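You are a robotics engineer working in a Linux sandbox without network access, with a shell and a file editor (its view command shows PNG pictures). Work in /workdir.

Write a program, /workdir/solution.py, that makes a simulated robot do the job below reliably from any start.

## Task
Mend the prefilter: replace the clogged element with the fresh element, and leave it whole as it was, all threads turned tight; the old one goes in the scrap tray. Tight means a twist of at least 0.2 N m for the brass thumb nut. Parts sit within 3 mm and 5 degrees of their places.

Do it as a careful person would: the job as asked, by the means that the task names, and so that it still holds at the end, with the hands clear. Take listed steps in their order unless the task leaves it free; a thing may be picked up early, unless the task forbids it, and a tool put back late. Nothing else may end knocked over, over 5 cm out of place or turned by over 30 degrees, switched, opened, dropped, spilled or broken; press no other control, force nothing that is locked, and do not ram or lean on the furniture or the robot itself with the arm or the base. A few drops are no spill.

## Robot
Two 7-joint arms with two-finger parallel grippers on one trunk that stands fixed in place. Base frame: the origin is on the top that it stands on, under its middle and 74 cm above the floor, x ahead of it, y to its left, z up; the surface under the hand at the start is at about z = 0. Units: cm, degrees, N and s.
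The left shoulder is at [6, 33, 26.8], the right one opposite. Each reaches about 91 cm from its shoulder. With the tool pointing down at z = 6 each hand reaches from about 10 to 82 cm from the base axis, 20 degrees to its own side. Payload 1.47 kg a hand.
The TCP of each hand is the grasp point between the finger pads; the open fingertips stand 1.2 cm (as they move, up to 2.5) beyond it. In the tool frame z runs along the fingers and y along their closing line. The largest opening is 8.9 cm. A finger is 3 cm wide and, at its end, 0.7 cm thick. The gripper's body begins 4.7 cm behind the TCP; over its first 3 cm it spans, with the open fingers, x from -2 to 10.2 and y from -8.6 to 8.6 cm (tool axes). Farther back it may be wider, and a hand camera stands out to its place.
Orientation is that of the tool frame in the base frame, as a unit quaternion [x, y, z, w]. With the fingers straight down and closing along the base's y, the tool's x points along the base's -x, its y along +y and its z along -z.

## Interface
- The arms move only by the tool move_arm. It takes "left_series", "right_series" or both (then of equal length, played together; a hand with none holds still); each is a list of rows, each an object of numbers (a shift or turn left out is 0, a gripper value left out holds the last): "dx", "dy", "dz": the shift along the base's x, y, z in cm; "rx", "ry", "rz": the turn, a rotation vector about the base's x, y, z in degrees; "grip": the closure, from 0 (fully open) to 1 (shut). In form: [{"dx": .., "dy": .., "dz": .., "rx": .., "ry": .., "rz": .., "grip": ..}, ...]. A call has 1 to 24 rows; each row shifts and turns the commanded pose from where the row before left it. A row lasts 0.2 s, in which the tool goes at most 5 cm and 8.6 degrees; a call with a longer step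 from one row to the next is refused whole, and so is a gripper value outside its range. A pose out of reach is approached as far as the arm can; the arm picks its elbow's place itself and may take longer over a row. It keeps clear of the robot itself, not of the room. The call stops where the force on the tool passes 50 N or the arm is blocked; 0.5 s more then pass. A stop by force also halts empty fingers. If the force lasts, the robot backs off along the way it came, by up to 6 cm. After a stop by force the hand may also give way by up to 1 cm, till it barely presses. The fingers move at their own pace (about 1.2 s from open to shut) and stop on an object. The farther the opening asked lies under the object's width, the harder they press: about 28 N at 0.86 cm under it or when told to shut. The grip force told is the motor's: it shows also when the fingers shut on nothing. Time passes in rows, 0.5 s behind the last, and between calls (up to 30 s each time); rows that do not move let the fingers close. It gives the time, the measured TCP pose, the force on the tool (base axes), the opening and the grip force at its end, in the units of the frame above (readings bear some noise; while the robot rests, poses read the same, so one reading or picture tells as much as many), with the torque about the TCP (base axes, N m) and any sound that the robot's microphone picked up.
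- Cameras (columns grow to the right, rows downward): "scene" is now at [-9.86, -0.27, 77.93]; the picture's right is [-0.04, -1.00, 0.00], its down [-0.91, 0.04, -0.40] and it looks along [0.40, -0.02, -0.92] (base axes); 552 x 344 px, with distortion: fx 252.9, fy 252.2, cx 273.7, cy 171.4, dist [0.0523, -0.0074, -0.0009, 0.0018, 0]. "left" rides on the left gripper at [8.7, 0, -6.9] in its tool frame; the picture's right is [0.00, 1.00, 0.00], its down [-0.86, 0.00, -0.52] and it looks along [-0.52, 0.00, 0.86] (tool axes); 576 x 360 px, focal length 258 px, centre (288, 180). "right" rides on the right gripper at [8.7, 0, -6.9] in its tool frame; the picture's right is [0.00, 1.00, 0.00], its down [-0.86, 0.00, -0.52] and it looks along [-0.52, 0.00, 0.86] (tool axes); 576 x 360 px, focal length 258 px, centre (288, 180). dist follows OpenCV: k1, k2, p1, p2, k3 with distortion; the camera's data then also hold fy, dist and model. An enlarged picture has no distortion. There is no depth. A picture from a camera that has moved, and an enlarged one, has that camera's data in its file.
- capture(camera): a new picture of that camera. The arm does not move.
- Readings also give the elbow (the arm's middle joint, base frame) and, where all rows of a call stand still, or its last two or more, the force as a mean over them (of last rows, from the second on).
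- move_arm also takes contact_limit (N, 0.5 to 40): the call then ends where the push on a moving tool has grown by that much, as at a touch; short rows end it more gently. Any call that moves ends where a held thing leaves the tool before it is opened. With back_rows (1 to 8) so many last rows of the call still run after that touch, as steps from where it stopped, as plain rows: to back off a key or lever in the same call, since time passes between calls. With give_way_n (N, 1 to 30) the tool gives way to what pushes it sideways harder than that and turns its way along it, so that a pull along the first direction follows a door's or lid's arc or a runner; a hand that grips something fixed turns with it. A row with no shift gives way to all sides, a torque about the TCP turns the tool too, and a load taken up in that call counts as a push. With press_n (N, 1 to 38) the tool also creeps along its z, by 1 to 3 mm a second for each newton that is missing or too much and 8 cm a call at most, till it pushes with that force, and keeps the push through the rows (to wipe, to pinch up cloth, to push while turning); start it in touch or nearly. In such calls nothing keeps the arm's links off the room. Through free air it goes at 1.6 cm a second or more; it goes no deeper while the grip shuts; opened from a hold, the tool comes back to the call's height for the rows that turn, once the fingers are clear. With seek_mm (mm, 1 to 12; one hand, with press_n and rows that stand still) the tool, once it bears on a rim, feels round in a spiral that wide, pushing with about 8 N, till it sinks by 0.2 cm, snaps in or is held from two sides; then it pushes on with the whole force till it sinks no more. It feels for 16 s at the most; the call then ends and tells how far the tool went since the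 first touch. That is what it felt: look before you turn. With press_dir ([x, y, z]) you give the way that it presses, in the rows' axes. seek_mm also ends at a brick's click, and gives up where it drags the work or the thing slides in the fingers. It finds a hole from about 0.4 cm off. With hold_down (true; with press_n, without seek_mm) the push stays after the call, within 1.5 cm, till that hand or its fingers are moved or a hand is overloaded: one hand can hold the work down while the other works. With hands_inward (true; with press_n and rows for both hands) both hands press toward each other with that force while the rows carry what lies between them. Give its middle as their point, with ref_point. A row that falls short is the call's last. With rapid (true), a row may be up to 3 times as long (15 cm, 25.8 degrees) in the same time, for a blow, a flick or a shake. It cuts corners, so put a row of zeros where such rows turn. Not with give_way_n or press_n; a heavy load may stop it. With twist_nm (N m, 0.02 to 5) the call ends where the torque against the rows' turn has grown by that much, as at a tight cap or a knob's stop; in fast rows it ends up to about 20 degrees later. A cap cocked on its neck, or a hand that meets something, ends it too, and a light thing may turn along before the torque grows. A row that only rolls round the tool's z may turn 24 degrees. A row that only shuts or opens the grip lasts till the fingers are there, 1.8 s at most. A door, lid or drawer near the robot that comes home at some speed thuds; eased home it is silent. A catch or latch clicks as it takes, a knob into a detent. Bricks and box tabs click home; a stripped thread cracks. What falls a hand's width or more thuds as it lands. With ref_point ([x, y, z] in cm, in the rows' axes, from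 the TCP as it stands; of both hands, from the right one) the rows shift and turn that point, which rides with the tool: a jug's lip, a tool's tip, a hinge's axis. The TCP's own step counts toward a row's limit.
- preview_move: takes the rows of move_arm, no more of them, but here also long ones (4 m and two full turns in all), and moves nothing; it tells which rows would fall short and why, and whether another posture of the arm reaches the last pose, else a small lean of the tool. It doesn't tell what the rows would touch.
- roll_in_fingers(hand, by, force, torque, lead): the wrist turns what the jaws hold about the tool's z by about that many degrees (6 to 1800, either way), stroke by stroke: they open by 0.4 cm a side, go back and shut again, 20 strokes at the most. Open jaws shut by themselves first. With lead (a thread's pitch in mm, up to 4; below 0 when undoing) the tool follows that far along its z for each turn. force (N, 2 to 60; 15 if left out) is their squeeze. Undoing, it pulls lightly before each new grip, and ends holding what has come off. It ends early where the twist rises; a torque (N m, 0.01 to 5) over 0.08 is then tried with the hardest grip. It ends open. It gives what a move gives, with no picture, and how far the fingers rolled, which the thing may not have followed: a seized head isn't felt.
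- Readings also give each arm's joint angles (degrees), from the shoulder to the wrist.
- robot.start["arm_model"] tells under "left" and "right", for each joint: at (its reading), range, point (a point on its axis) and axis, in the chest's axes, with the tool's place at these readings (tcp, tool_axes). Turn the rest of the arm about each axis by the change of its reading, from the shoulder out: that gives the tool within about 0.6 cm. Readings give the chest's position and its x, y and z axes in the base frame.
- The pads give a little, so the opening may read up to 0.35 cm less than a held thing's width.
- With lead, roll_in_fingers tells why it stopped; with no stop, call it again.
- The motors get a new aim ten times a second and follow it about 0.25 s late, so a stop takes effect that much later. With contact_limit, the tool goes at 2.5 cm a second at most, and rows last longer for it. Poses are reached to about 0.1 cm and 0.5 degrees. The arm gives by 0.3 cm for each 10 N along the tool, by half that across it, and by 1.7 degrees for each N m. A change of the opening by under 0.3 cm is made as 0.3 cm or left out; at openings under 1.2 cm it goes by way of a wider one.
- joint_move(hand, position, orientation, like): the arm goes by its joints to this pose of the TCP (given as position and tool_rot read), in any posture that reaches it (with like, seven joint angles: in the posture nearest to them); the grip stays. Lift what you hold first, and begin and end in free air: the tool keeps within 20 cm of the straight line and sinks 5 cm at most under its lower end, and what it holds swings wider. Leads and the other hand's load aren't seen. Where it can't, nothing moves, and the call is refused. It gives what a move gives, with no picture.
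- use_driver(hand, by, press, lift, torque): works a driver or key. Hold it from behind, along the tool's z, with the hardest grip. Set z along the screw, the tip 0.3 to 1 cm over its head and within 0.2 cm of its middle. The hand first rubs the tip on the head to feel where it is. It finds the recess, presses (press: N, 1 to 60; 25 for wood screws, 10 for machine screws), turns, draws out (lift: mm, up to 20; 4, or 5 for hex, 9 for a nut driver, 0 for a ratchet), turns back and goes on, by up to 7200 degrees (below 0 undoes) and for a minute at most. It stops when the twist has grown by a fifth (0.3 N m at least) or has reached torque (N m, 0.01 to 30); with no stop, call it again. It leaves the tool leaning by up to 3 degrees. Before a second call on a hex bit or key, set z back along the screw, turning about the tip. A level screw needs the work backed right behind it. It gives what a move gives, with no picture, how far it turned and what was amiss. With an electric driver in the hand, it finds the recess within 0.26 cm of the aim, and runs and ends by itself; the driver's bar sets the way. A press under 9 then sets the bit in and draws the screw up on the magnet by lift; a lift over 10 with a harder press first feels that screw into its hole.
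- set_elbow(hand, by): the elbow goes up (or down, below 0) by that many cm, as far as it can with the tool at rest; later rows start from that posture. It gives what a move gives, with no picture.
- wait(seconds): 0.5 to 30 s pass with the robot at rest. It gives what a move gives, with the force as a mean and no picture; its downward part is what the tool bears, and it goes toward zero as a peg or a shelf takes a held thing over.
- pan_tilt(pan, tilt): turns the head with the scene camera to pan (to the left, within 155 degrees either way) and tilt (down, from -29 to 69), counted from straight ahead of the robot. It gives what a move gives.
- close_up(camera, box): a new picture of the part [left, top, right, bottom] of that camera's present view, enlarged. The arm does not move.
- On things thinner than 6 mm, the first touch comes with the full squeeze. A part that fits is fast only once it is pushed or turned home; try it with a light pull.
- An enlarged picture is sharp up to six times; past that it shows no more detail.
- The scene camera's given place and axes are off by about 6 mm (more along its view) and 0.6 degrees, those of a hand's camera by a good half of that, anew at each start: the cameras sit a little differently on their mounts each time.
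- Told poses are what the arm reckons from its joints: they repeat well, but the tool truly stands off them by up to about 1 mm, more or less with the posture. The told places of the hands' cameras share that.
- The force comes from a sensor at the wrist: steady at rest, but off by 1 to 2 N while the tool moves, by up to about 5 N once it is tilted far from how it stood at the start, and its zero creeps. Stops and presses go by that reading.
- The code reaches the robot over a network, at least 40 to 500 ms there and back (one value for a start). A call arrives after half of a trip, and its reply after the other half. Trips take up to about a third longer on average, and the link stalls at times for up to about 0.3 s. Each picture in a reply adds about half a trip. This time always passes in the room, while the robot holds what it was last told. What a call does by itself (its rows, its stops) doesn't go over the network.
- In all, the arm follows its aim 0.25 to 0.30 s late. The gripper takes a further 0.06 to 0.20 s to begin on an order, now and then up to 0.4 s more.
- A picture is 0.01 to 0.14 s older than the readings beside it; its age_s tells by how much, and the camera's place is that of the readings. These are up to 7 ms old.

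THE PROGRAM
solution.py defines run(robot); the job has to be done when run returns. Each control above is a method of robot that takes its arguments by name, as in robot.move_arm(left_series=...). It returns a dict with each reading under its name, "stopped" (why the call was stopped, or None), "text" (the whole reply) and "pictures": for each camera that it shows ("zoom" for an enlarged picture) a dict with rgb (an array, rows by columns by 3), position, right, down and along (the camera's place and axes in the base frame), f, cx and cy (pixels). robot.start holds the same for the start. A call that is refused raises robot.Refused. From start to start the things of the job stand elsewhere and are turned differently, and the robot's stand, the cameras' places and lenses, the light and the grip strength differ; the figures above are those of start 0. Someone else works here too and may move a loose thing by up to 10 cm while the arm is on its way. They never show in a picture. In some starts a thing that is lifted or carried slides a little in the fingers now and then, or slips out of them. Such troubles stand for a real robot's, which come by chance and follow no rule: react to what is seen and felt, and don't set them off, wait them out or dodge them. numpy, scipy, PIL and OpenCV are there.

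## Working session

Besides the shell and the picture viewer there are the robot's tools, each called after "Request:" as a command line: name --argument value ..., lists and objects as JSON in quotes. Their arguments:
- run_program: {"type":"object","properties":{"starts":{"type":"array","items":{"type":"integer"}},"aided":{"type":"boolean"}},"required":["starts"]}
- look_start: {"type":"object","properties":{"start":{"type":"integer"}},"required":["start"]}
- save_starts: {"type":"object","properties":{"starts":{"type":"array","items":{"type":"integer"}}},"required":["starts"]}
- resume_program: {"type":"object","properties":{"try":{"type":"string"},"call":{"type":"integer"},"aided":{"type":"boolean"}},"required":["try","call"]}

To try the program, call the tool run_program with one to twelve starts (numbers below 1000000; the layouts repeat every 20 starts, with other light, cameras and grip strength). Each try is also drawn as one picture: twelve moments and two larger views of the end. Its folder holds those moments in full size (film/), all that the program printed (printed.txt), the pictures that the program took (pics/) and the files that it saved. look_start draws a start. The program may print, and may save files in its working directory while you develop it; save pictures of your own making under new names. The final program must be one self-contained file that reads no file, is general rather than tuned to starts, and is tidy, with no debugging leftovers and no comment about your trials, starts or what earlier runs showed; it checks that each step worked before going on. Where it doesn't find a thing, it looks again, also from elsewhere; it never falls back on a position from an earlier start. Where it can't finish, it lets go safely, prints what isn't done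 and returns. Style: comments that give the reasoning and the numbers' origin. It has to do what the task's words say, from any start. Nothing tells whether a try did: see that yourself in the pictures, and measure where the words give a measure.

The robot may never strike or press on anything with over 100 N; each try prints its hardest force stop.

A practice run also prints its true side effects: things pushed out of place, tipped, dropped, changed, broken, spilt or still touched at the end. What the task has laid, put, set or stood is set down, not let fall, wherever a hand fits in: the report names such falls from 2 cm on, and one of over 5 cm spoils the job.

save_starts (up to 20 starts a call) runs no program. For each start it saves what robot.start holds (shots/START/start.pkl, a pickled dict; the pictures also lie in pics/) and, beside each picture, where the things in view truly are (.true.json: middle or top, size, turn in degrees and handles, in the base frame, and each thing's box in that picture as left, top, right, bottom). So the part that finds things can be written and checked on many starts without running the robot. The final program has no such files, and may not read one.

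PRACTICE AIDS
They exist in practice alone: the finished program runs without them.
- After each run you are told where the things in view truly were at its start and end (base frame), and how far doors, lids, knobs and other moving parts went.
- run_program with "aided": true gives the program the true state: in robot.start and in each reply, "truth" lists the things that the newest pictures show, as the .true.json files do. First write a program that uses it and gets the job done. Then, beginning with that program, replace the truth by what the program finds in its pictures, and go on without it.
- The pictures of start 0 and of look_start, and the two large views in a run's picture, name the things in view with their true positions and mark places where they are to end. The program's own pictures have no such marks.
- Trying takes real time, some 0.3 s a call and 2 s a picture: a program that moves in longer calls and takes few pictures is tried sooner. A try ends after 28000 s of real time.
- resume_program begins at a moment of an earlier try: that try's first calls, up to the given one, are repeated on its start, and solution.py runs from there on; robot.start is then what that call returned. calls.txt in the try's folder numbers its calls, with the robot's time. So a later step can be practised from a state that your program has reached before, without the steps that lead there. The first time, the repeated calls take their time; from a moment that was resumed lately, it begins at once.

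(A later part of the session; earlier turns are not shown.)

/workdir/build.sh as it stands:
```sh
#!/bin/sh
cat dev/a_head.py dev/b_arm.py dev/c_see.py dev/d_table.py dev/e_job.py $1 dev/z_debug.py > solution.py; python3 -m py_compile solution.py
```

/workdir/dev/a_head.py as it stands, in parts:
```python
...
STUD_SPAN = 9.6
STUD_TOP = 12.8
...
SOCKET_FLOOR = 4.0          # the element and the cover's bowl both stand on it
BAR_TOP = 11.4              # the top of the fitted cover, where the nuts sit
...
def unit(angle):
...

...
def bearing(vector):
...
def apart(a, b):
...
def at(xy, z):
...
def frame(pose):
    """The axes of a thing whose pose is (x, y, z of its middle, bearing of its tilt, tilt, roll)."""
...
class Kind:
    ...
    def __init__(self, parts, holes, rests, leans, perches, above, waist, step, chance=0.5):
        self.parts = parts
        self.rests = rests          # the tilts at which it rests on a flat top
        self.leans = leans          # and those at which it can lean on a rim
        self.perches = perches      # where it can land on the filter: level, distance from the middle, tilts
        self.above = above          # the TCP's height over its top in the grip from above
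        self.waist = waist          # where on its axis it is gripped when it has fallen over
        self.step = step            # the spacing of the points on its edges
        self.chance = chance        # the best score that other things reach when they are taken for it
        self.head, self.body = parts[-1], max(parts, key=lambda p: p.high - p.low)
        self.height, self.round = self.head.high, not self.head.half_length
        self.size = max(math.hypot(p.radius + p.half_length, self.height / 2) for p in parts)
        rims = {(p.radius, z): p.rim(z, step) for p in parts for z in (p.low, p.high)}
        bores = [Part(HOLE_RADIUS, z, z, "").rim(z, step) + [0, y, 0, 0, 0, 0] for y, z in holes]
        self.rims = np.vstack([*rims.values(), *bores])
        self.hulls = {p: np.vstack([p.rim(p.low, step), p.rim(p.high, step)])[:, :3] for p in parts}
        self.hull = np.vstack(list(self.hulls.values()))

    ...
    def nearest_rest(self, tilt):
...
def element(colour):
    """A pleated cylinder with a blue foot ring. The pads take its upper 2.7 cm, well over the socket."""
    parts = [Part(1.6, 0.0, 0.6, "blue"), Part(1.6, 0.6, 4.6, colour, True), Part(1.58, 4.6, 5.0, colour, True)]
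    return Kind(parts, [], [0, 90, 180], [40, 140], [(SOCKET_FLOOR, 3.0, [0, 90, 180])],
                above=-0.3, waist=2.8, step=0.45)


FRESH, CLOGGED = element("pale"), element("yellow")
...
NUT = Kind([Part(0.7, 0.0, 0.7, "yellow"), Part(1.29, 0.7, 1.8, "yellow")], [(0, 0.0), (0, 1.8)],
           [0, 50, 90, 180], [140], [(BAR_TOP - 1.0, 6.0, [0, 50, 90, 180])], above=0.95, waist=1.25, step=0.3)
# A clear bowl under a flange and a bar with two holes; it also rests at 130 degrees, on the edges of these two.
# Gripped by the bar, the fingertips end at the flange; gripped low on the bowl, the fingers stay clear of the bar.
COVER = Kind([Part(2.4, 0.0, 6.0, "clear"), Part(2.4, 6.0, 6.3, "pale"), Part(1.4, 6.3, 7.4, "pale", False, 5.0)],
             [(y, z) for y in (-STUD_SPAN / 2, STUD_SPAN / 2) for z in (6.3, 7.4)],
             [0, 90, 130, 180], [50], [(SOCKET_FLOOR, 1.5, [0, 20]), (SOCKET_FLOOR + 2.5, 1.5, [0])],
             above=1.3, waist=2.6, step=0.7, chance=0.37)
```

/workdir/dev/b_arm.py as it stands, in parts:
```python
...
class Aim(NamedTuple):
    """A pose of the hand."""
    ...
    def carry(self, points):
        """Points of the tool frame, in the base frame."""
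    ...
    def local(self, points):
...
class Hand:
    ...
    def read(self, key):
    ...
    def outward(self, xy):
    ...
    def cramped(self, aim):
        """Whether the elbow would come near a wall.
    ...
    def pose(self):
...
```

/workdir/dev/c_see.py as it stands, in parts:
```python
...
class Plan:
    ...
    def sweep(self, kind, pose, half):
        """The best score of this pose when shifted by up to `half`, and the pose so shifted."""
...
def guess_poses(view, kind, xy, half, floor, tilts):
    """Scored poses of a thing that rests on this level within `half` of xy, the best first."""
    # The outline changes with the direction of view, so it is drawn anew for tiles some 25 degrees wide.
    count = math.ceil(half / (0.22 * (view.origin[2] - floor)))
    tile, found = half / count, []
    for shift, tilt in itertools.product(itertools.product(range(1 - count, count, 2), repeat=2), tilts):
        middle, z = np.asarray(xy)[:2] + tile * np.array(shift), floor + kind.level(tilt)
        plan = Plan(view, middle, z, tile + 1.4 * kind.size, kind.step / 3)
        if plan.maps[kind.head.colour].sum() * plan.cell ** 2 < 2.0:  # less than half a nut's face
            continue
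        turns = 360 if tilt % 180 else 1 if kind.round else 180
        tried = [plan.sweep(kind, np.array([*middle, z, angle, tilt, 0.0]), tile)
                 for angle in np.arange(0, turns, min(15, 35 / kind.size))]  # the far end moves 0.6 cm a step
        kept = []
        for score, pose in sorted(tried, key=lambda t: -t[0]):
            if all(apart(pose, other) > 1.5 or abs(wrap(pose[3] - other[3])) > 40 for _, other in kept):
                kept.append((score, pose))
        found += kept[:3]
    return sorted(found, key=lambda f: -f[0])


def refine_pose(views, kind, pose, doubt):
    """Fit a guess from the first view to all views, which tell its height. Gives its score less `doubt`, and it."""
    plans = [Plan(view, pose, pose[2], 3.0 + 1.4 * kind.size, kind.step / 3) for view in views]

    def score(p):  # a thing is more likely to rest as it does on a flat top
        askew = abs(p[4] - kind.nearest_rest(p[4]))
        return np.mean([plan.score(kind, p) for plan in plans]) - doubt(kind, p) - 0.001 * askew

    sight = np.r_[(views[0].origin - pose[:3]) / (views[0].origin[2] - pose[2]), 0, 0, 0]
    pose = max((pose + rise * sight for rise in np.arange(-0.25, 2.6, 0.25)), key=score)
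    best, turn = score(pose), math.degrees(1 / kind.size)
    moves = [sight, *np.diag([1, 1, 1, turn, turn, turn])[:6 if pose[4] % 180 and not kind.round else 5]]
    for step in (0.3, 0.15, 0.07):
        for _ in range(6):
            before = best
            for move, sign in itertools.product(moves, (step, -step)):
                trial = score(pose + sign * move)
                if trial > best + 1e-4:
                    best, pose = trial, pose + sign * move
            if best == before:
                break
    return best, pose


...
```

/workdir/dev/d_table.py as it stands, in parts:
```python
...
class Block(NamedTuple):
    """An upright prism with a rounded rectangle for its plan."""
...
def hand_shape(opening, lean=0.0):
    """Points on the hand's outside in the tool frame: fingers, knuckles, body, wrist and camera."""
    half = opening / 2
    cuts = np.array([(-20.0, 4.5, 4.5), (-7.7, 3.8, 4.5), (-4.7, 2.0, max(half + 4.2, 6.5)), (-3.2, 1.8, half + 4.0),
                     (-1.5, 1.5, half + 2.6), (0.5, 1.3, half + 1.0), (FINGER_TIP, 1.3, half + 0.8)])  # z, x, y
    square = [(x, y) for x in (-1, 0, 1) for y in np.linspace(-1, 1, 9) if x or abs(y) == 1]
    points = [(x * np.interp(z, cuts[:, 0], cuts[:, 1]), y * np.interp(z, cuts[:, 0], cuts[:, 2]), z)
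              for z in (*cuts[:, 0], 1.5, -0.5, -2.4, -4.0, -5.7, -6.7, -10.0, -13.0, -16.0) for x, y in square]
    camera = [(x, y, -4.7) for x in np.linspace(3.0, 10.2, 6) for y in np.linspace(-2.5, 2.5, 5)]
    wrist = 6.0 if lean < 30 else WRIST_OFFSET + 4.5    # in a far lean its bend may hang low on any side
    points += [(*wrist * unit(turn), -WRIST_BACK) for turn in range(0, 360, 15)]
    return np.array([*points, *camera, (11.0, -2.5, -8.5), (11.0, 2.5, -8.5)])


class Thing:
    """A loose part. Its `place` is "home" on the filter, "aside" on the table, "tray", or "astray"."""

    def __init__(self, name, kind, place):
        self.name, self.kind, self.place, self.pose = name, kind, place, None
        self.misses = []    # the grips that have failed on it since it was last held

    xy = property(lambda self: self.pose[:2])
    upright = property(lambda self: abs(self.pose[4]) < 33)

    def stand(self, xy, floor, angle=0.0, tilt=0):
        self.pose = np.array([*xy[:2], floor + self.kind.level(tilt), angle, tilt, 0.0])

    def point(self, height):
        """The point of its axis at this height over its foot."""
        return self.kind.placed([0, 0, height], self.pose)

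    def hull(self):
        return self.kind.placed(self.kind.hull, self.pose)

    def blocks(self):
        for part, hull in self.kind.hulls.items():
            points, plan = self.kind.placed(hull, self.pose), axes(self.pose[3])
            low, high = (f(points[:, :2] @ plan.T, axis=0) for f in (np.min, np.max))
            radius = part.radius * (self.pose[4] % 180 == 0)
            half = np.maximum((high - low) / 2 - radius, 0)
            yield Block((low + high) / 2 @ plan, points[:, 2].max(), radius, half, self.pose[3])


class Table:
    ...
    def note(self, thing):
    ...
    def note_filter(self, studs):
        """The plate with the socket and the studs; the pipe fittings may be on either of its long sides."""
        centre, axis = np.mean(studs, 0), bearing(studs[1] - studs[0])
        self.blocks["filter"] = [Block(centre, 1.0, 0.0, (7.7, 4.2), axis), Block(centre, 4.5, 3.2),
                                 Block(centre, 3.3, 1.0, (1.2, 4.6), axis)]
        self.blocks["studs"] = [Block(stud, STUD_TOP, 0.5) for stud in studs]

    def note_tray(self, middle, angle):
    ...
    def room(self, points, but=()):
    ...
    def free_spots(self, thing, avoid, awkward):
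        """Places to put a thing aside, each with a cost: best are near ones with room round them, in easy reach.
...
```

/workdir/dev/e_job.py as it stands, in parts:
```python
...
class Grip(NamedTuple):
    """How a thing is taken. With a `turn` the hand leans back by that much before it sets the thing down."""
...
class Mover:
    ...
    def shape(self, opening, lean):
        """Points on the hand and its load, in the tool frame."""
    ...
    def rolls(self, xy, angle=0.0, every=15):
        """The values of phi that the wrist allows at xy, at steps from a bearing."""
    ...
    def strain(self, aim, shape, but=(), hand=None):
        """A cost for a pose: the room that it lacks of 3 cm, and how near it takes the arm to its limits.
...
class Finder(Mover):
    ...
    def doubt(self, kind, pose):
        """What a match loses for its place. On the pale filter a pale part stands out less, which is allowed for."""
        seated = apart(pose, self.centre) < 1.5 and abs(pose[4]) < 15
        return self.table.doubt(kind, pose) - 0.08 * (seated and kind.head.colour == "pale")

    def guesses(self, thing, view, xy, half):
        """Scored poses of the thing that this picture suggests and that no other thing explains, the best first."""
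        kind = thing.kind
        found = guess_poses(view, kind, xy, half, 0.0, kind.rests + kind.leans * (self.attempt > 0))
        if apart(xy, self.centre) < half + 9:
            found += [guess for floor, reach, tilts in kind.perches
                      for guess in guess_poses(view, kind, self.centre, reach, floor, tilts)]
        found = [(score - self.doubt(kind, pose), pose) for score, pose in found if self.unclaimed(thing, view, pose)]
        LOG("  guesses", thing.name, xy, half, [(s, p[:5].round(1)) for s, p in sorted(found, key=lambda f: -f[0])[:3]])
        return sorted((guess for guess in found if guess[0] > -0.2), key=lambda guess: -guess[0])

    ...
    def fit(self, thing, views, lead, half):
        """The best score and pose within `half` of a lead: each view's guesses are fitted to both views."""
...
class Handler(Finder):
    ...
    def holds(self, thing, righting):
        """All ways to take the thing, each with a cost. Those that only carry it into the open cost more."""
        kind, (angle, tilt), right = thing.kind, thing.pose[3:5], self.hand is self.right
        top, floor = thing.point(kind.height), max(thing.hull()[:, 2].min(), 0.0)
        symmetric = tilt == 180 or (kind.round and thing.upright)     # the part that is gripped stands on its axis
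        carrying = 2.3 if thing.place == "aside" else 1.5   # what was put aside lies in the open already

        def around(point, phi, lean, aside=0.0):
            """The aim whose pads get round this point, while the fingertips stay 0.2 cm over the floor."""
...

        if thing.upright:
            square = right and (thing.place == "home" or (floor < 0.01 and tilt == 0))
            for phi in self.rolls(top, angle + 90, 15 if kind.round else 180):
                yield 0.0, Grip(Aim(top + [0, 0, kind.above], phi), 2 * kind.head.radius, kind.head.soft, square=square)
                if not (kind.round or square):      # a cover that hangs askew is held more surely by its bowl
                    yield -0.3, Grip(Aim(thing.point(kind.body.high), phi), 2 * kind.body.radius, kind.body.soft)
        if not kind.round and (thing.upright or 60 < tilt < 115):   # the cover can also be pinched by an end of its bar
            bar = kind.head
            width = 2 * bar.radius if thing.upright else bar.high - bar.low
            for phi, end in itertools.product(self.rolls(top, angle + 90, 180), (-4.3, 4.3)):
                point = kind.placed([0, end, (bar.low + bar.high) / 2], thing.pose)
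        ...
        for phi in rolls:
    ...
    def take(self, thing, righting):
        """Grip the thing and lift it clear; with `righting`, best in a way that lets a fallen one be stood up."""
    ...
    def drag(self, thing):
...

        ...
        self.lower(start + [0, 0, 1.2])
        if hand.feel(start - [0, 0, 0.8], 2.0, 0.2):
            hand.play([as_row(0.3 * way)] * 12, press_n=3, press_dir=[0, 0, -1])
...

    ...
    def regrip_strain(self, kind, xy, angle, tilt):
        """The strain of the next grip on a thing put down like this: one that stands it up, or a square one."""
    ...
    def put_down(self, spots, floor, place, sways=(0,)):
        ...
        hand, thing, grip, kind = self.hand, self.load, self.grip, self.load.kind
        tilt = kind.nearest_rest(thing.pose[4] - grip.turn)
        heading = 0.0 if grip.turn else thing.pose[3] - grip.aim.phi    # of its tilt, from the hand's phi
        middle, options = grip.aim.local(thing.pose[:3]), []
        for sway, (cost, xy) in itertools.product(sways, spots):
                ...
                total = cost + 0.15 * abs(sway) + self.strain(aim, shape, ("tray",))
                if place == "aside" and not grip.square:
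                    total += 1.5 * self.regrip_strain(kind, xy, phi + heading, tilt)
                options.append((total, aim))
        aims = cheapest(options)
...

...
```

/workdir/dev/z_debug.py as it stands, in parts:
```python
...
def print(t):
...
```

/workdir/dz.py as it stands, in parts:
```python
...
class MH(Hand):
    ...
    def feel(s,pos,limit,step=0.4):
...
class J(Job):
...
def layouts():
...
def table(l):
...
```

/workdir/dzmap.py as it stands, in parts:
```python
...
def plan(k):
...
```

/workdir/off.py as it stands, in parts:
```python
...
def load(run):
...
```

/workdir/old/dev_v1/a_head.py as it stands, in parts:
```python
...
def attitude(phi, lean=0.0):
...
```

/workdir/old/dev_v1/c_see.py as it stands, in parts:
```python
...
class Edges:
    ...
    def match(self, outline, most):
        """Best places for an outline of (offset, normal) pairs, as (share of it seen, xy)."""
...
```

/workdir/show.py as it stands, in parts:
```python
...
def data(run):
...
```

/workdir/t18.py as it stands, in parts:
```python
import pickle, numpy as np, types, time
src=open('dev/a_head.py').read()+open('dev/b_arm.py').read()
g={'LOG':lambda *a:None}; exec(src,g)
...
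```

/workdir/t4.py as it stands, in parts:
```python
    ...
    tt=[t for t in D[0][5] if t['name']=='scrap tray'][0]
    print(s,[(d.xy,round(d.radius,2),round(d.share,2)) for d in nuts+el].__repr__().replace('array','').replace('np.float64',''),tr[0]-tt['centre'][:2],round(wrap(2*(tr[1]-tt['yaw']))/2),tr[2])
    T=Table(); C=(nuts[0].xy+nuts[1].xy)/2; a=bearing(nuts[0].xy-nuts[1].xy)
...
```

View /workdir/pics/m.png

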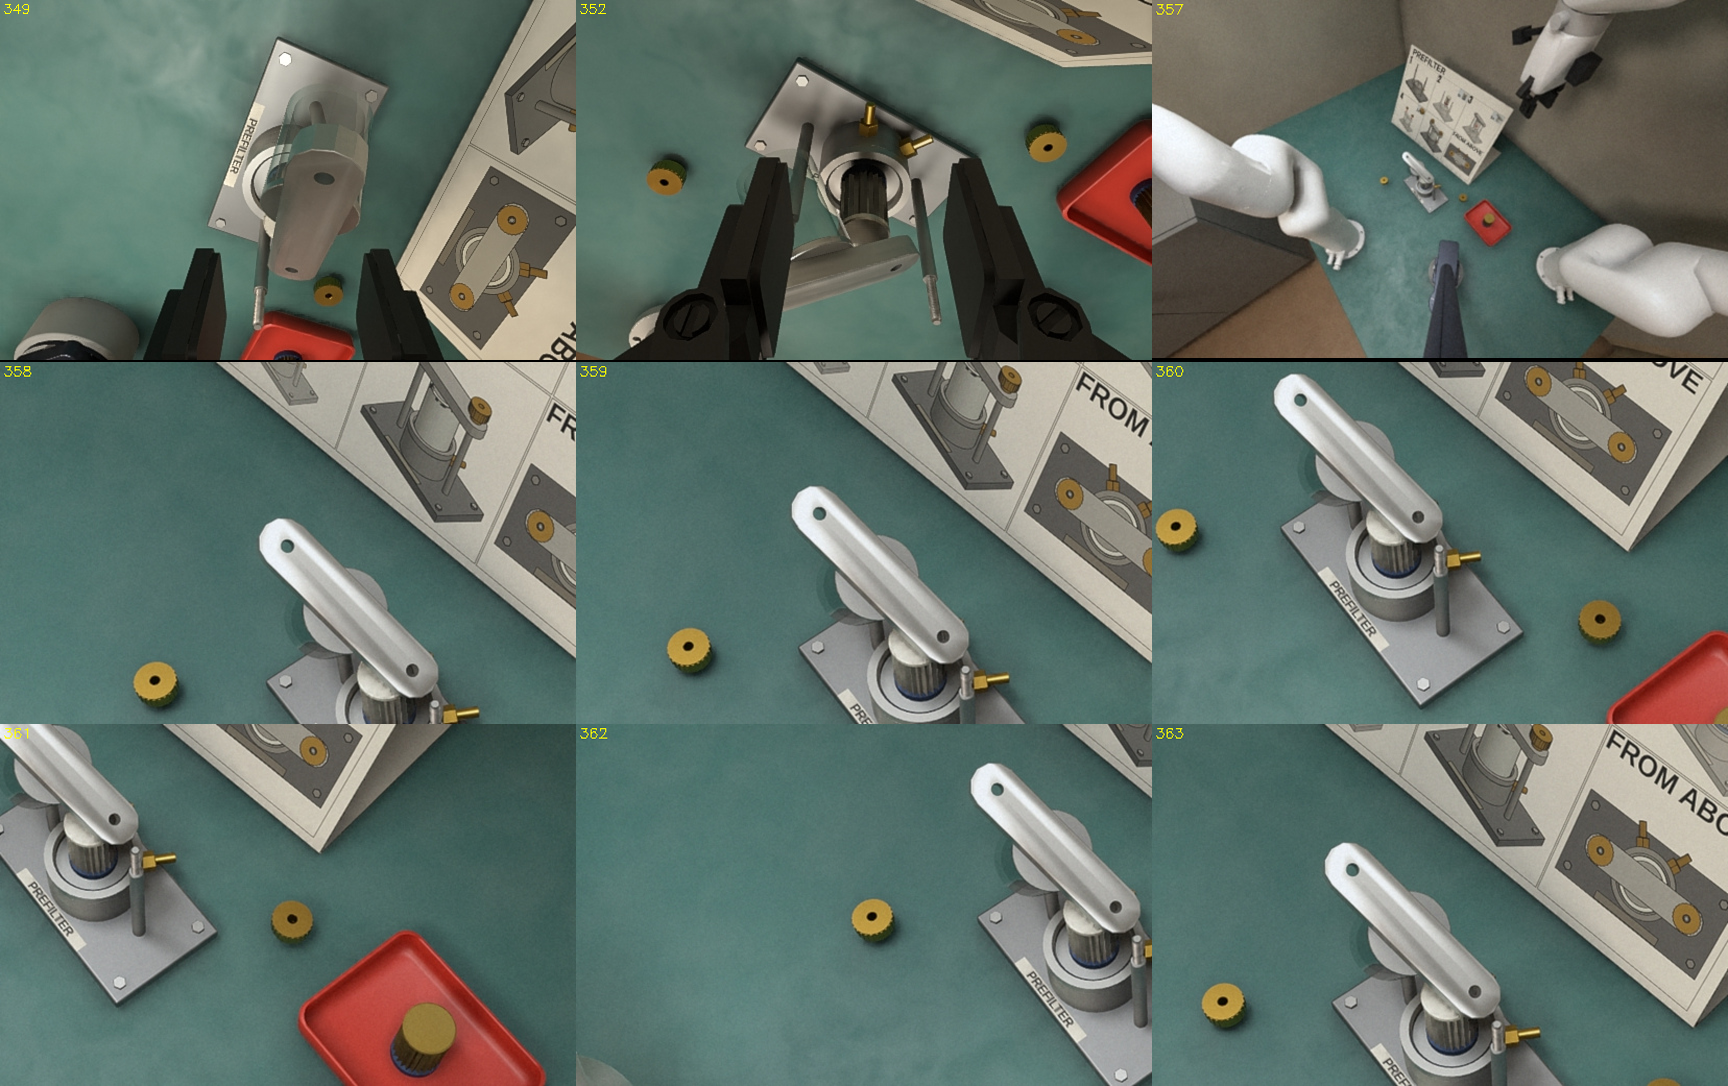

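```bash
cd /workdir && sed -n 80,140p dz.py; cat dzreal.py; cat dzmap.py | head -50; cat t26.py
```

```text
        if full: j.fetch(t)
        else: j.lift(t); j.park() if full is None else None
    out=[]; g['print']=lambda m:j.story.append(m[9:28])
    j.ATTEMPTS=8
    return j.persist(step),j.story
if __name__=='__main__':
    L=layouts(); rng=np.random.default_rng(int(sys.argv[1])); name=sys.argv[2]; kind=g[name]; t0=time.time(); n=bad=0
    full={'take':False,'park':None,'full':True}[sys.argv[4]]; near=sys.argv[5] if len(sys.argv)>5 else ''
    while time.time()-t0<float(sys.argv[3]):
        k=rng.choice(list(L)); T=table(L[k]); xy=np.array([32.,2.])+rng.uniform(-32,32,2); ang=rng.uniform(-180,180); tilt=rng.choice(kind.rests)
        t=Thing('x',kind,'astray'); t.stand(xy,0.0,ang,tilt); h=t.hull()
        if apart(xy,(32,2))>32 or T.room(h,('walls',))<-0.3 or T.edge_gaps(h).min()<-1.5: continue
        if near=='wall' and T.wall_gaps(h).min()>4: continue
        ok,story=trial(L[k],kind,xy,ang,int(tilt),full); n+=1; bad+=not ok
        if not ok or len(story)>5:
            who=min(T.blocks,key=lambda b:min(x.gap(h).min() for x in T.blocks[b]))
            print('OK ' if ok else 'BAD',k,xy,round(ang),tilt,f'wall {T.wall_gaps(h).min()+1.5:.1f} {who} {T.room(h,("walls",)):.1f} R {apart(xy,SHOULDER["right"]):.0f}',' '.join(str(s).replace(' ','').replace("'",'') for s in story[:7]),flush=True)
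    print(name,n,bad)
from dz import *
from dzmap import plan, fresh_at
import copy
L=layouts(); rng=np.random.default_rng(int(sys.argv[1])); which=sys.argv[2]; t0=time.time(); out=[]; P={}
while time.time()-t0<float(sys.argv[3]):
    k=rng.choice(list(L))
    if k not in P: P[k]=plan(k)
    T0,parked=P[k]; T=table(L[k]); T.blocks=dict(T0.blocks); j=J(T,L[k][2]); i=2 if which=='COVER' else rng.integers(2)
    goal={'FRESH':fresh_at(k),'CLOGGED':j.tray.xy}.get(which,parked[i].xy)
    if which!='CLOGGED':
        del T.blocks['f']; o=Thing('old',CLOGGED,'tray'); o.stand(j.tray.xy,0.4); T.note(o)
    if which in('NUT','COVER'): del T.blocks[parked[i].name]
    if which=='NUT': c=Thing('c',COVER,'home'); c.stand(j.centre,SOCKET_FLOOR,j.axis-90); T.note(c)
    kind=g[which]; t=Thing('x',kind,'astray'); j.target=t
    for _ in range(50):
        slip=rng.random()<0.6; s=rng.random() if slip else 1
        xy=j.centre+s*(goal-j.centre)+rng.uniform(3,16 if slip else 12)*unit(rng.uniform(0,360)); tilt=int(rng.choice(kind.rests)) if slip or rng.random()<.4 else 0
        t.stand(xy,0.0,rng.uniform(-180,180),tilt); h=t.hull()
        if T.room(h,('walls',))>-0.3 and T.edge_gaps(h).min()>-1.5: break
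    ang=t.pose[3]; g['print']=lambda m:j.story.append(m[9:28]); ok=j.persist(lambda:j.fetch(t,which!='CLOGGED')); story=[str(s).replace(' ','').replace("'",'') for s in j.story]
    out.append((k,xy,ang,tilt,ok,story[:1] if j.attempt==0 else story))
    if not ok or j.attempt>1: print('OK ' if ok else 'BAD',k,xy,round(ang),tilt,' '.join(story[:14]),flush=True)
pickle.dump(out,open(f'/tmp/dz_{which}_r{sys.argv[1]}.pkl','wb')); print(len(out),sum(not o[4] for o in out))
from dz import *
import json
L=layouts(); ims=[]
def fresh_at(k):
    for f in glob.glob(f'shots/{k}/pics/*.true.json')+glob.glob(f'shots/{k}/*.true.json'):
        d=json.load(open(f)); d=d if isinstance(d,list) else d.get('things',d)
        for t in d:
            if 'fresh' in t['name']: return np.array((t.get('centre') or t.get('middle'))[:2])
def plan(k):
    T=table(L[k]); j=J(T,L[k][2]); f=Thing('f',FRESH,'aside'); f.stand(fresh_at(k),0); T.note(f); out=[]
    j.things=[Thing('n0',NUT,'home'),Thing('n1',NUT,'home'),Thing('c',COVER,'home')]; j.cover=j.things[2]; j.nuts=j.things[:2]; j.fresh=f
    for t,xy,z in zip(j.things,(*j.studs,j.centre),(BAR_TOP,BAR_TOP,SOCKET_FLOOR)): t.stand(xy,z,j.axis-90); T.note(t)
    for t in j.things:
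        j.target=t; j.take(t,True); j.park(); out.append(t)
    return T,out
if __name__=='__main__':
  for k in sorted(L):
    T,out=plan(k)
    x,y=np.meshgrid(np.arange(70,-10,-.33),np.arange(45,-45,-.33),indexing='ij'); P=np.stack([x,y,0*x],-1)
    im=np.full((*x.shape,3),230,np.uint8); im[T.edge_gaps(P)<-1.5]=120
    for n,bs in T.blocks.items():
        c={'n0':(0,160,255),'n1':(0,160,255),'c':(255,0,0),'f':(0,160,0),'tray':(0,0,200)}.get(n,(60,60,60))
        for b in bs: im[b.gap(P)<0]=c
    r=np.hypot(x-6,y+33); im[abs(r-62)<.2]=(200,0,200); im[abs(r-32)<.2]=(200,0,200)
    cv2.putText(im,str(k),(3,14),0,.5,(0,255,255),1); ims.append(im)
    print(k,[t.xy for t in out],round(T.wall_gaps(out[2].xy)+1.5,1))
  while len(ims)%5: ims.append(ims[0]*0)
  cv2.imwrite('pics/m.png',np.vstack([np.hstack(ims[i:i+5]) for i in range(0,len(ims),5)]))
from off import *
g,F,views=load('043_start212')
T=g['Thing']; nut=T('first nut',g['NUT'],'astray'); fr=T('fresh element',g['FRESH'],'aside'); fr.stand(np.array([12.45,1.7]),0)
F.things=[nut]; print('without exclusion',F.fit(nut,views(97),np.array([11.8,.9,4.3]),2.3))
F.things=[nut,fr]; F.table.note(fr); print('with',F.fit(nut,views(97),np.array([11.8,.9,4.3]),2.3))
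F.things=[fr]; F.table.blocks.pop(fr.name); print('empty socket',F.fit(fr,views(264),np.array([26.6,10.2,6.5]),2.6),F.fit(fr,views(314),np.array([26.6,10.2,6.5]),2.6))
cv=T('cover',g['COVER'],'astray'); F.things=[cv]; print('no cover',F.fit(cv,views(473),np.array([26.6,10.2,6.5]),3.5),F.fit(cv,views(264),np.array([26.6,10.2,6.5]),3.5))
g,F,views=load('043_start210'); fr=g['Thing']('fresh element',g['FRESH'],'home'); F.things=[fr]; print('210',F.fit(fr,views(218),np.array([33.6,17.3,6.5]),2.6))
cv=g['Thing']('cover',g['COVER'],'astray'); F.things=[cv]; print('no cover',F.fit(cv,views(218),np.array([33.6,17.3,7.7]),3.5))
```

```bash
cd /workdir && cp -r dev old/dev_v7 && cat > t40.py <<'E'
from dz import *
from dzmap import plan
L=layouts(); k=2
T0,parked=plan(k); T=table(L[k]); T.blocks=dict(T0.blocks); del T.blocks['c']; j=J(T,L[k][2])
o=Thing('old',CLOGGED,'home'); o.stand(j.centre,4); T.note(o)
t=Thing('x',COVER,'astray'); t.stand((19.9,-14.9),0.4,135,180); j.target=t; j.take(t,True); print(j.grip)
hand,grip=j.hand,j.grip
for turn in (77,65,50,0):
  lean=grip.aim.lean+turn; shape=j.shape(grip.opening,lean); middle=grip.aim.local(t.pose[:3]); out=[]
  sp=T.free_spots(t,[],j.right.awkward); print(len(sp))
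  for cost,xy in sp:
    for phi in j.rolls(xy,hand.outward(xy)):
        aim=Aim(np.zeros(3),phi,lean); aim=aim._replace(pos=at(xy-aim.carry(middle)[:2],-aim.carry(shape)[:,2].min()))
        out.append((round(cost+j.strain(aim,shape,('tray',)),1),round(cost,1),xy,round(phi-hand.outward(xy)),round(T.room(aim.carry(shape),('tray',)),1),hand.cramped(aim),round(j.regrip_strain(COVER,xy,phi,90),1)))
  out.sort(key=lambda o:o[0]); print(turn,*out[:6],sep='\n  ')
E
python3 t40.py 2>&1 | sed 's/np.float64//g;s/np.//g;s/array//g'
```

```text
Grip(aim=Aim(pos=([ 19.8, -14.8,   6. ]), phi=(135.0), lean=-15), width=4.8, soft=False, turn=77, square=False)
13
77
  ((5.6), (2.7), ([40. , 19.5]), 0, 0.2, False_, (3.3))
  ((5.6), (3.6), ([43. , 19.5]), -75, 1.2, False_, (20.4))
  ((5.9), (3.6), ([43. , 19.5]), -90, 1.9, False_, (24.8))
  ((6.1), (3.6), ([43. , 19.5]), -60, 0.6, False_, (12.3))
  ((6.2), (2.7), ([40. , 19.5]), -45, 0.1, False_, (3.5))
  ((6.8), (3.6), ([43. , 19.5]), -45, 0.2, False_, (5.0))
13
65
  ((4.0), (0.7), ([29.5, -3. ]), -90, -0.0, False_, (16.8))
  ((4.8), (3.0), ([40. , 22.5]), -45, 1.3, False_, (3.2))
  ((5.2), (2.7), ([40. , 19.5]), 0, 0.5, False_, (3.3))
  ((5.2), (2.7), ([40. , 19.5]), -60, 0.7, False_, (3.9))
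  ((5.2), (3.6), ([43. , 19.5]), -90, 2.3, False_, (24.8))
  ((5.3), (3.0), ([40. , 22.5]), 0, 0.7, False_, (4.1))
13
50
  ((3.3), (0.7), ([29.5, -3. ]), -45, 0.5, False_, (28.9))
  ((3.4), (0.7), ([29.5, -3. ]), -60, 0.4, False_, (27.8))
  ((3.4), (2.7), ([40. , 19.5]), -90, 2.5, False_, (15.5))
  ((3.6), (0.7), ([29.5, -3. ]), 60, 0.2, False_, (12.3))
  ((3.7), (0.7), ([29.5, -3. ]), 45, 0.0, False_, (13.3))
  ((3.7), (0.7), ([29.5, -3. ]), -90, 0.1, False_, (16.8))
13
0
  ((2.9), (0.7), ([29.5, -3. ]), 105, 1.5, False_, (9.7))
  ((3.1), (0.7), ([29.5, -3. ]), 0, 0.6, False_, (15.3))
  ((3.1), (0.7), ([29.5, -3. ]), 90, 0.8, False_, (4.4))
  ((3.3), (3.0), ([40. , 22.5]), 90, 4.3, False_, (4.1))
  ((3.5), (2.7), ([40. , 19.5]), -45, 3.6, False_, (3.5))
  ((3.6), (2.7), ([40. , 19.5]), 105, 2.8, False_, (2.8))
```

```bash
cd /workdir && python3 dzmap.py | sed 's/array//g' | head -22
```

```text
0 [([31., -6.]), ([35.5, 21. ]), ([40.,  0.])] 22.9
1 [([41.5,  9. ]), ([38.5, 19.5]), ([32.5, -3. ])] 26.8
2 [([ 32.5, -12. ]), ([28. , 25.5]), ([40. , 19.5])] 35.3
3 [([29.5, 25.5]), ([14.5, 12. ]), ([43., 18.])] 32.3
4 [([38.5, 19.5]), ([29.5, 25.5]), ([32.5, -3. ])] 26.5
5 [([ 32.5, -13.5]), ([29.5, 28.5]), ([20.5,  9. ])] 42.1
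6 [([29.5, 21. ]), ([38.5, 19.5]), ([31. , -4.5])] 25.9
7 [([29.5, -7.5]), ([29.5, 25.5]), ([43., 18.])] 32.5
8 [([17.5,  6. ]), ([28., 27.]), ([44.5, 19.5])] 32.5
9 [([35.5, -1.5]), ([28. , 25.5]), ([41.5, 18. ])] 31.3
12 [([28. , 25.5]), ([14.5, 12. ]), ([41.5, 18. ])] 34.3
13 [([29.5, 25.5]), ([37., 24.]), ([34. , -1.5])] 25.8
14 [([38.5, 19.5]), ([29.5, 25.5]), ([32.5, -3. ])] 26.2
15 [([23.5, -6. ]), ([23.5, 19.5]), ([35.5, 21. ])] 37.0
16 [([28. , -7.5]), ([ 31., -15.]), ([35.5, 19.5])] 38.1
17 [([34. , -7.5]), ([28. , 25.5]), ([40. , 19.5])] 34.4
18 [([38.5, -6. ]), ([28. , 25.5]), ([40. , 19.5])] 32.9
19 [([17.5,  6. ]), ([44.5, 15. ]), ([35.5,  0. ])] 26.2
```

View /workdir/pics/m.png

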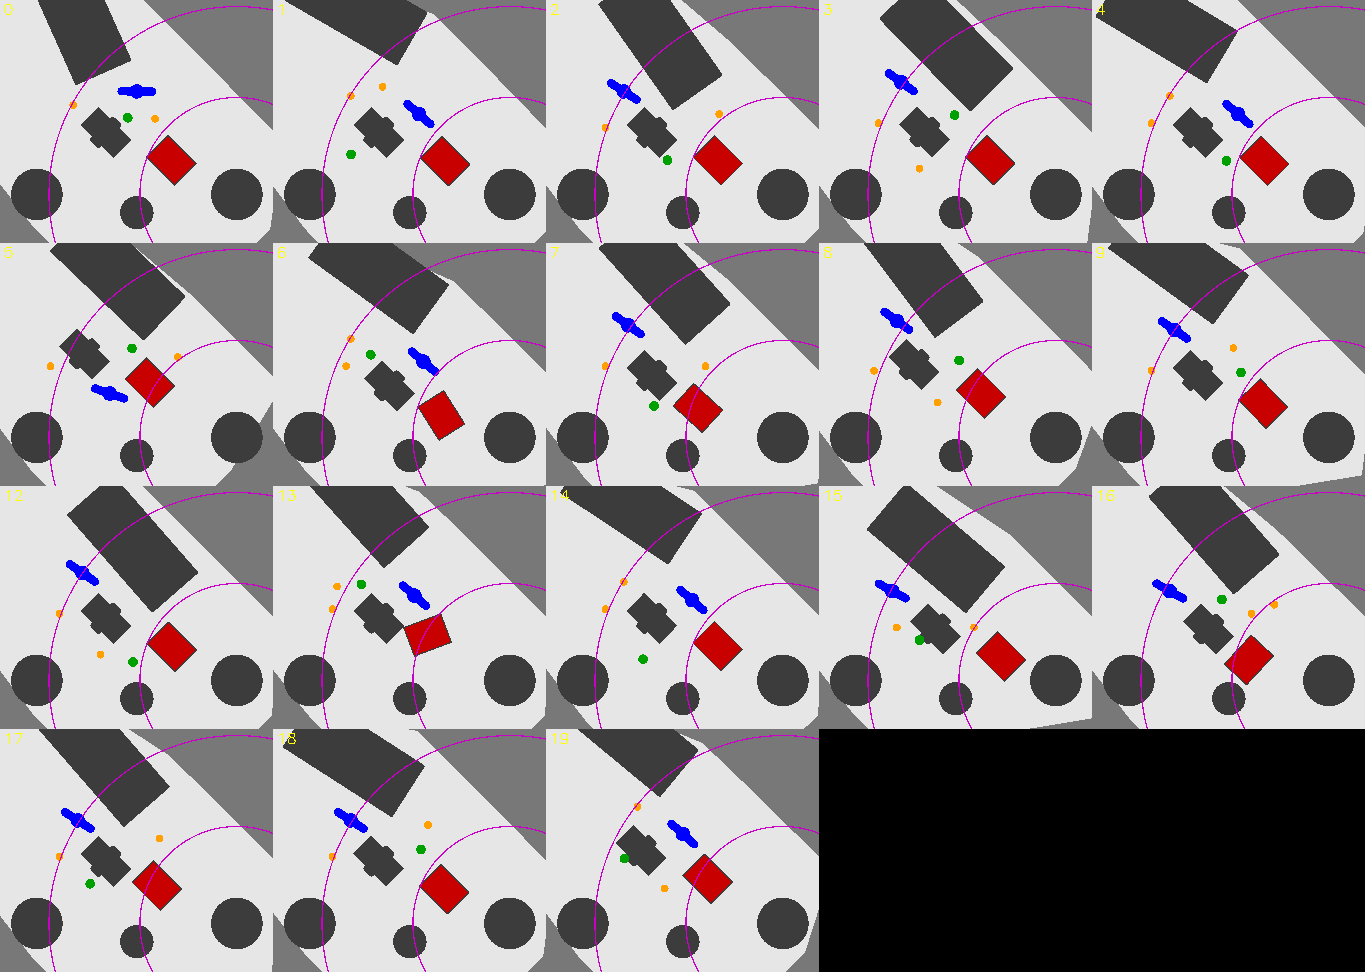

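```bash
cd /workdir && python3 - <<'E'
import re
def sub(f,a,b,n=1):
    s=open(f).read(); assert s.count(a)>=1,(f,a); assert n!=1 or s.count(a)==1,(f,a,s.count(a)); open(f,'w').write(s.replace(a,b))
A,C,D,E='dev/a_head.py','dev/c_see.py','dev/d_table.py','dev/e_job.py'
sub(A,'''        self.perches = perches      # where it can land on the filter: level, distance from the middle, tilts
''','''        self.perches = perches      # where it can land on the filter: place along it, leeway, level, tilts
''')
sub(A,"[(SOCKET_FLOOR, 3.0, [0, 90, 180])]","[(0.0, 3.0, SOCKET_FLOOR, [0, 90, 180])]")
sub(A,"[(BAR_TOP - 1.0, 6.0, [0, 50, 90, 180])], above=0.95, waist=1.25, step=0.3)","[(0.0, 6.0, BAR_TOP - 1.0, [0, 50, 90, 180])], above=0.95, waist=1.25, step=0.3)")
sub(A,'''# Gripped by the bar, the fingertips end at the flange; gripped low on the bowl, the fingers stay clear of the bar.
''','''# Gripped by the bar, the fingertips end at the flange; gripped low on the bowl, the fingers stay clear of the bar.
# If it falls over a stud, it hangs there at 31 degrees, with the stud running from corner to corner of the bowl.
''')
sub(A,'''             [0, 90, 130, 180], [50], [(SOCKET_FLOOR, 1.5, [0, 20]), (SOCKET_FLOOR + 2.5, 1.5, [0])],
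''','''             [0, 90, 130, 180], [50], [(0.0, 1.5, SOCKET_FLOOR, [0, 20]), (0.0, 1.5, SOCKET_FLOOR + 2.5, [0]),
                                       (-STUD_SPAN / 2, 0.9, 5.75, [31]), (STUD_SPAN / 2, 0.9, 5.75, [31])],
''')
sub(C,'''        tried = [plan.sweep(kind, np.array([*middle, z, angle, tilt, 0.0]), tile)
''','''        rolls = [0, 45, 90, 135] if floor and tilt and not kind.round else [0]   # on the table a bar lies level
        tried = [plan.sweep(kind, np.array([*middle, z, angle, tilt, roll]), tile) for roll in rolls
''')
sub(C,'''    moves = [sight, *np.diag([1, 1, 1, turn, turn, turn])[:6 if pose[4] % 180 and not kind.round else 5]]
''','''    moves = [sight, *np.diag([1, 1, 1, turn, turn, 0])[:5]]
    if pose[4] % 180 and not kind.round:    # a roll; and a swing of the tilt that leaves the bar's bearing as it is
        moves += [turn * np.array(move) for move in ([0, 0, 0, 0, 0, 1], [0, 0, 0, 3, 0, -3])]
''')
sub(E,'''            found += [guess for floor, reach, tilts in kind.perches
                      for guess in guess_poses(view, kind, self.centre, reach, floor, tilts)]
''','''            found += [guess for along, *perch in kind.perches
                      for guess in guess_poses(view, kind, self.centre + along * unit(self.axis), *perch)]
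''') if 0 else None
for f in (D,E):
    s=open(f).read()
    a='''            found += [guess for floor, reach, tilts in kind.perches
                      for guess in guess_poses(view, kind, self.centre, reach, floor, tilts)]
'''
    if a in s: sub(f,a,'''            found += [guess for along, *perch in kind.perches
                      for guess in guess_poses(view, kind, self.centre + along * unit(self.axis), *perch)]
''')
sub(D,"abs(self.pose[4]) < 33)","abs(self.pose[4]) < 38)")
sub(D,'''              for z in (*cuts[:, 0], 1.5, -0.5, -2.4, -4.0, -5.7, -6.7, -10.0, -13.0, -16.0) for x, y in square]
''','''              for z in (*cuts[:, 0], 1.5, -0.5, -2.4, -4.0, -5.7, -6.7, *np.arange(-9, -20, -1.4)) for x, y in square]
''')
sub(D,'''        self.blocks["studs"] = [Block(stud, STUD_TOP, 0.5) for stud in studs]
''','''        self.blocks["studs"] = [Block(stud, STUD_TOP, 1.0) for stud in studs]   # too thick to pass between two points
''')
sub(E,'''            square = right and (thing.place == "home" or (floor < 0.01 and tilt == 0))
            for phi in self.rolls(top, angle + 90, 15 if kind.round else 180):
                yield 0.0, Grip(Aim(top + [0, 0, kind.above], phi), 2 * kind.head.radius, kind.head.soft, square=square)
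                if not (kind.round or square):      # a cover that hangs askew is held more surely by its bowl
                    yield -0.3, Grip(Aim(thing.point(kind.body.high), phi), 2 * kind.body.radius, kind.body.soft)
''','''            square = right and (thing.place == "home" or (floor < 0.01 and tilt == 0))
            for phi in self.rolls(top, bearing(along), 15 if kind.round else 180):
                yield 0.0, Grip(Aim(top + [0, 0, kind.above], phi), 2 * kind.head.radius, kind.head.soft, square=square)
                if not (kind.round or square):      # a cover that hangs askew is taken by its bowl, and set straight
                    lean = -math.degrees(math.asin(up[:2] @ unit(phi)))
                    yield -1.0, Grip(Aim(thing.point(kind.body.high), phi, lean), 2 * kind.body.radius, False, -lean)
''')
sub(E,'''        top, floor = thing.point(kind.height), max(thing.hull()[:, 2].min(), 0.0)
''','''        top, floor = thing.point(kind.height), max(thing.hull()[:, 2].min(), 0.0)
        along, up = frame(thing.pose).T[1:]
''')
sub(E,"itertools.product(self.rolls(top, angle + 90, 180), (-4.3, 4.3))","itertools.product(self.rolls(top, bearing(along), 180), (-4.3, 4.3))")
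sub(E,'''        tilt = kind.nearest_rest(thing.pose[4] - grip.turn)
        heading = 0.0 if grip.turn else thing.pose[3] - grip.aim.phi    # of its tilt, from the hand's phi
''','''        along, up = (attitude(0.0, grip.aim.lean + grip.turn) * grip.aim.rot.inv()).apply(frame(thing.pose).T[1:])
        tilt = kind.nearest_rest(90 - bearing([math.hypot(*up[:2]), up[2]]))
        heading = bearing(up) if tilt % 180 else bearing(along) - 90    # of its tilt, from the hand's phi
''')
sub(E,'''                if place == "aside" and not grip.square:
                    total += 1.5 * self.regrip_strain(kind, xy, phi + heading, tilt)
''','''                if place == "aside" and not grip.square:    # an easy next grip is worth much, but not a touch now
                    total += min(1.5 * self.regrip_strain(kind, xy, phi + heading, tilt), 12.0)
                    total += 12.0 * (self.table.room(aim.carry(shape), ("tray",)) < 0)
''')
sub(E,"if hand.feel(start - [0, 0, 0.8], 2.0, 0.2):","if hand.feel(start - [0, 0, 0.4 * top[2]], 2.0, 0.2):     # a tilted thing is lower over its middle")
E
cat > t41.py <<'E'
from off import *
import time
for run,calls in (('058_start311',[352,374,381,394]),('058_start272',None)):
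    g,F,views=load(run); T=g['Thing']; cv=T('cover',g['COVER'],'astray'); F.things=[cv]
    for l in open(f'runs/{run}/log.txt'):
        m=re.match(r'\s*(\d+) .*guesses cover \[(\S+) (\S+)\] 3.48',l)
        if m and int(m[1])!=getattr(F,'last',0) and (calls is None and int(m[1])<260 or calls and int(m[1]) in calls):
            F.last=int(m[1]); t=time.time(); print(run,m[1],m[2],m[3],F.fit(cv,views(int(m[1])),np.array([float(m[2]),float(m[3]),7]),3.48),round(time.time()-t,1),flush=True)
E
python3 t41.py; grep -m2 "examine cover" runs/058_start272/log.txt | cut -c1-150
```

```text
058_start311 352 26.51 10.30 (np.float64(-0.055706589290465895), array([ 29.58,  13.77,  10.21, 219.54,  28.67, 108.96])) 7.0
058_start311 374 32.77 14.33 (np.float64(-0.024917067327510402), array([ 27.44,  11.06,   8.6 , 108.39,  13.02, 102.45])) 7.1
058_start311 381 26.47 11.21 (np.float64(-0.022649773557232227), array([ 29.18,  13.63,  10.11, 229.36,  29.84,  99.15])) 7.0
058_start311 394 34.75 16.98 (np.float64(-0.05568057293258029), array([ 31.55,  14.15,   2.95, 123.81,  87.67,   9.3 ])) 7.7
058_start272 155 41.41 18.10 (-1.0, array([41.41, 18.1 ,  7.  ])) 1.6
058_start272 176 35.33 15.21 (np.float64(0.06433817276586518), array([ 30.51,  13.69,  10.06,  23.83,  29.29, 136.16])) 7.7
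058_start272 183 38.37 15.45 (np.float64(-0.11358436922554928), array([ 33.84,  13.77,   4.13, 204.75, 131.16,  -0.62])) 3.6
058_start272 194 35.81 31.87 (-1.0, array([35.81, 31.87,  7.  ])) 1.5
058_start272 202 27.88 4.57 (np.float64(-0.11559508932702477), array([ 25.1 ,  10.72,   8.98, 113.  ,  -4.03,   0.  ])) 6.9
058_start272 214 22.47 6.07 (np.float64(-0.08898131283313616), array([ 21.79,   7.71,   3.7 , 137.22,  94.65, -13.95])) 7.1
058_start272 221 26.20 14.10 (np.float64(0.05510110352073644), array([ 30.42,  13.83,  10.28,  22.05,  33.95, 137.33])) 7.1
058_start272 228 26.68 9.29 (np.float64(0.042058104005615195), array([ 30.3 ,  13.79,  10.16,  16.54,  32.71, 142.67])) 7.2
058_start272 239 25.81 10.93 (np.float64(0.05169969581273215), array([ 30.6 ,  13.7 ,  10.01,  25.46,  29.22, 135.  ])) 7.0
058_start272 246 32.60 13.17 (np.float64(0.06436214114671918), array([ 30.52,  13.71,  10.16,  23.05,  30.46, 137.33])) 7.0
058_start272 258 32.13 -19.83 (np.float64(-0.19393048664765042), array([ 36.18, -16.58,   3.53,  42.61,   0.  ,   0.  ])) 1.9
 155  330.4 examine cover right -1.00 [41.41 18.10 3.70 0.00 0.00 0.00] (TRUE (30.50 13.80 10.10) -106.00 31) ()
 176  357.9 examine cover right -0.05 [32.33 13.47 3.70 311.23 100.46 -10.46] (TRUE (30.50 13.80 10.10) -106.00 31) ((-0.12 53) (-0.13 50) (-0.15 131)
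```

```bash
cd /workdir && python3 - <<'E'
def sub(f,a,b,n=1):
    s=open(f).read(); assert s.count(a)==1,(f,a,s.count(a)); open(f,'w').write(s.replace(a,b))
for f in ('dev/d_table.py','dev/e_job.py'):
    a='''        seated = apart(pose, self.centre) < 1.5 and abs(pose[4]) < 15
        return self.table.doubt(kind, pose) - 0.08 * (seated and kind.head.colour == "pale")
'''
    if a in open(f).read(): sub(f,a,'''        seated = apart(pose, self.centre) < 1.5 and abs(pose[4]) < 15
        hangs = kind is COVER and min(apart(pose, stud) for stud in self.studs) < 1.0 and abs(pose[4] - 31) < 6
        return self.table.doubt(kind, pose) - 0.08 * (seated and kind.head.colour == "pale") - 0.11 * hangs
''')
E
cat > t42.py <<'E'
from off import *
import time,sys,glob,os
runs=[r[5:] for r in sorted(glob.glob('runs/0[45]*'),reverse=True) if os.path.exists(r+'/data.pkl')][int(sys.argv[1])::2]
t0=time.time()
for run in runs:
    if time.time()-t0>530: break
    try: g,F,views=load(run)
    except Exception: continue
    T=g['Thing']; cv=T('cover',g['COVER'],'astray'); F.things=[cv]; L=open(f'runs/{run}/log.txt').read().split('\n'); n=0
    el=T('el',g['FRESH'],'home'); el.stand(F.centre,4); F.table.note(el)
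    for i,l in enumerate(L):
        m=re.match(r'\s*(\d+) .*examine cover \w+ (\S+) \[(.*?)\] (.*)',l)
        if not m or 'guesses' not in L[i-1]: continue
        xy=np.array([float(x) for x in re.search(r'cover \[(\S+) (\S+)\]',L[i-1]).groups()])
        if g['apart'](xy,F.centre)>11 or n>=4: continue
        n+=1; s,p=F.fit(cv,views(int(m[1])),np.r_[xy,7],3.48)
        print(run,m[1],f'old {m[2]} new {s:.2f}',p.round(1),m[4].split('((')[0][:50],'HANG' if p[2]>9 and p[4]>22 else '',flush=True)
E
export OMP_NUM_THREADS=1; (python3 t42.py 0 > /tmp/t42_0.txt 2>&1 &) ; python3 t42.py 1 > /tmp/t42_1.txt 2>&1; sleep 15; cat /tmp/t42_?.txt | sed 's/  */ /g' | awk '{print}' | grep -c . ; grep HANG /tmp/t42_?.txt | sed 's/  */ /g' | cut -c16-170; echo; cat /tmp/t42_?.txt | sed 's/  */ /g' | awk '($6-$4>0.025 || $4-$6>0.025) && !/HANG/' | cut -c1-160
```

```text
17
058_start321 457 old -0.08 new -0.06 [ 29.3 14.3 10.1 196.4 29.3 128. ] (TRUE (50.60 -8.20 3.70) -149.00 180) HANG
058_start311 352 old -0.07 new 0.05 [ 29.6 13.8 10.2 219.5 28.7 109. ] (TRUE (29.30 13.50 10.20) -120.00 31) HANG
058_start311 374 old -0.03 new 0.02 [ 29.1 13.6 10.1 232.1 29.8 98.1] (TRUE (29.30 13.50 10.20) -120.00 31) HANG
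058_start311 381 old -0.06 new 0.09 [ 29.2 13.6 10.1 229.4 29.8 99.1] (TRUE (29.30 13.50 10.20) -120.00 31) HANG
058_start272 176 old -0.05 new 0.17 [ 30.5 13.7 10.1 23.8 29.3 136.2] (TRUE (30.50 13.80 10.10) -106.00 31) HANG
058_start272 202 old -0.10 new -0.05 [23. 7.8 9.5 68.1 28.7 0. ] (TRUE (30.50 13.80 10.10) -106.00 31) HANG
058_start272 221 old -0.03 new 0.17 [ 30.4 13.8 10.3 22.1 33.9 137.3] (TRUE (30.50 13.80 10.10) -106.00 31) HANG
058_start315 151 old -0.05 new -0.03 [ 25.5 10.3 10.5 318.9 36.8 4.7] (TRUE (22.70 6.30 10.30) -126.00 0) HANG

058_start315 158 old -0.06 new 0.12 [ 22.7 6.1 10.2 145.1 -0.5 0. ] (TRUE (22.70 6.30 10.30) -126.00 0) 
```

```bash
cd /workdir && tail -n 5 /tmp/t42_?.txt | cut -c1-200
```

```text
==> /tmp/t42_0.txt <==
058_start272 176 old -0.05 new 0.17 [ 30.5  13.7  10.1  23.8  29.3 136.2] (TRUE (30.50 13.80 10.10) -106.00 31)  HANG
058_start272 202 old -0.10 new -0.05 [23.   7.8  9.5 68.1 28.7  0. ] (TRUE (30.50 13.80 10.10) -106.00 31)  HANG
058_start272 214 old -0.09 new -0.09 [ 21.8   7.7   3.7 137.2  94.7 -14. ] (TRUE (30.50 13.80 10.10) -106.00 31)  
058_start272 221 old -0.03 new 0.17 [ 30.4  13.8  10.3  22.1  33.9 137.3] (TRUE (30.50 13.80 10.10) -106.00 31)  HANG
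058_start265 147 old 0.18 new 0.23 [33.2 17.3  9.7 99.1 11.2 26.4] (TRUE (33.20 17.50 9.80) -145.00 9)  

==> /tmp/t42_1.txt <==
058_start315 174 old 0.11 new 0.11 [ 22.8   6.2  10.2 144.4   0.5   0. ] (TRUE (22.70 6.30 10.30) -126.00 0)  
058_start273 155 old 0.10 new 0.10 [ 33.2   3.3   2.4 137.4  88.8 -10.5] (TRUE (33.10 3.30 2.40) -134.00 90)  
058_start273 172 old 0.10 new 0.10 [ 33.1   3.2   2.4 135.8  88.8  -9.3] (TRUE (33.10 3.30 2.40) -134.00 90)  
058_start263 149 old 0.17 new 0.17 [ 26.3  10.2   8.3 133.7  -2.3   0. ] (TRUE (26.60 10.40 8.30) -135.00 4)  
047_start225 273 old 0.22 new 0.21 [ 33.5  17.3   7.8 134.9   1.2   0. ] (TRUE (33.60 17.40 7.70) -135.00 0)  
```

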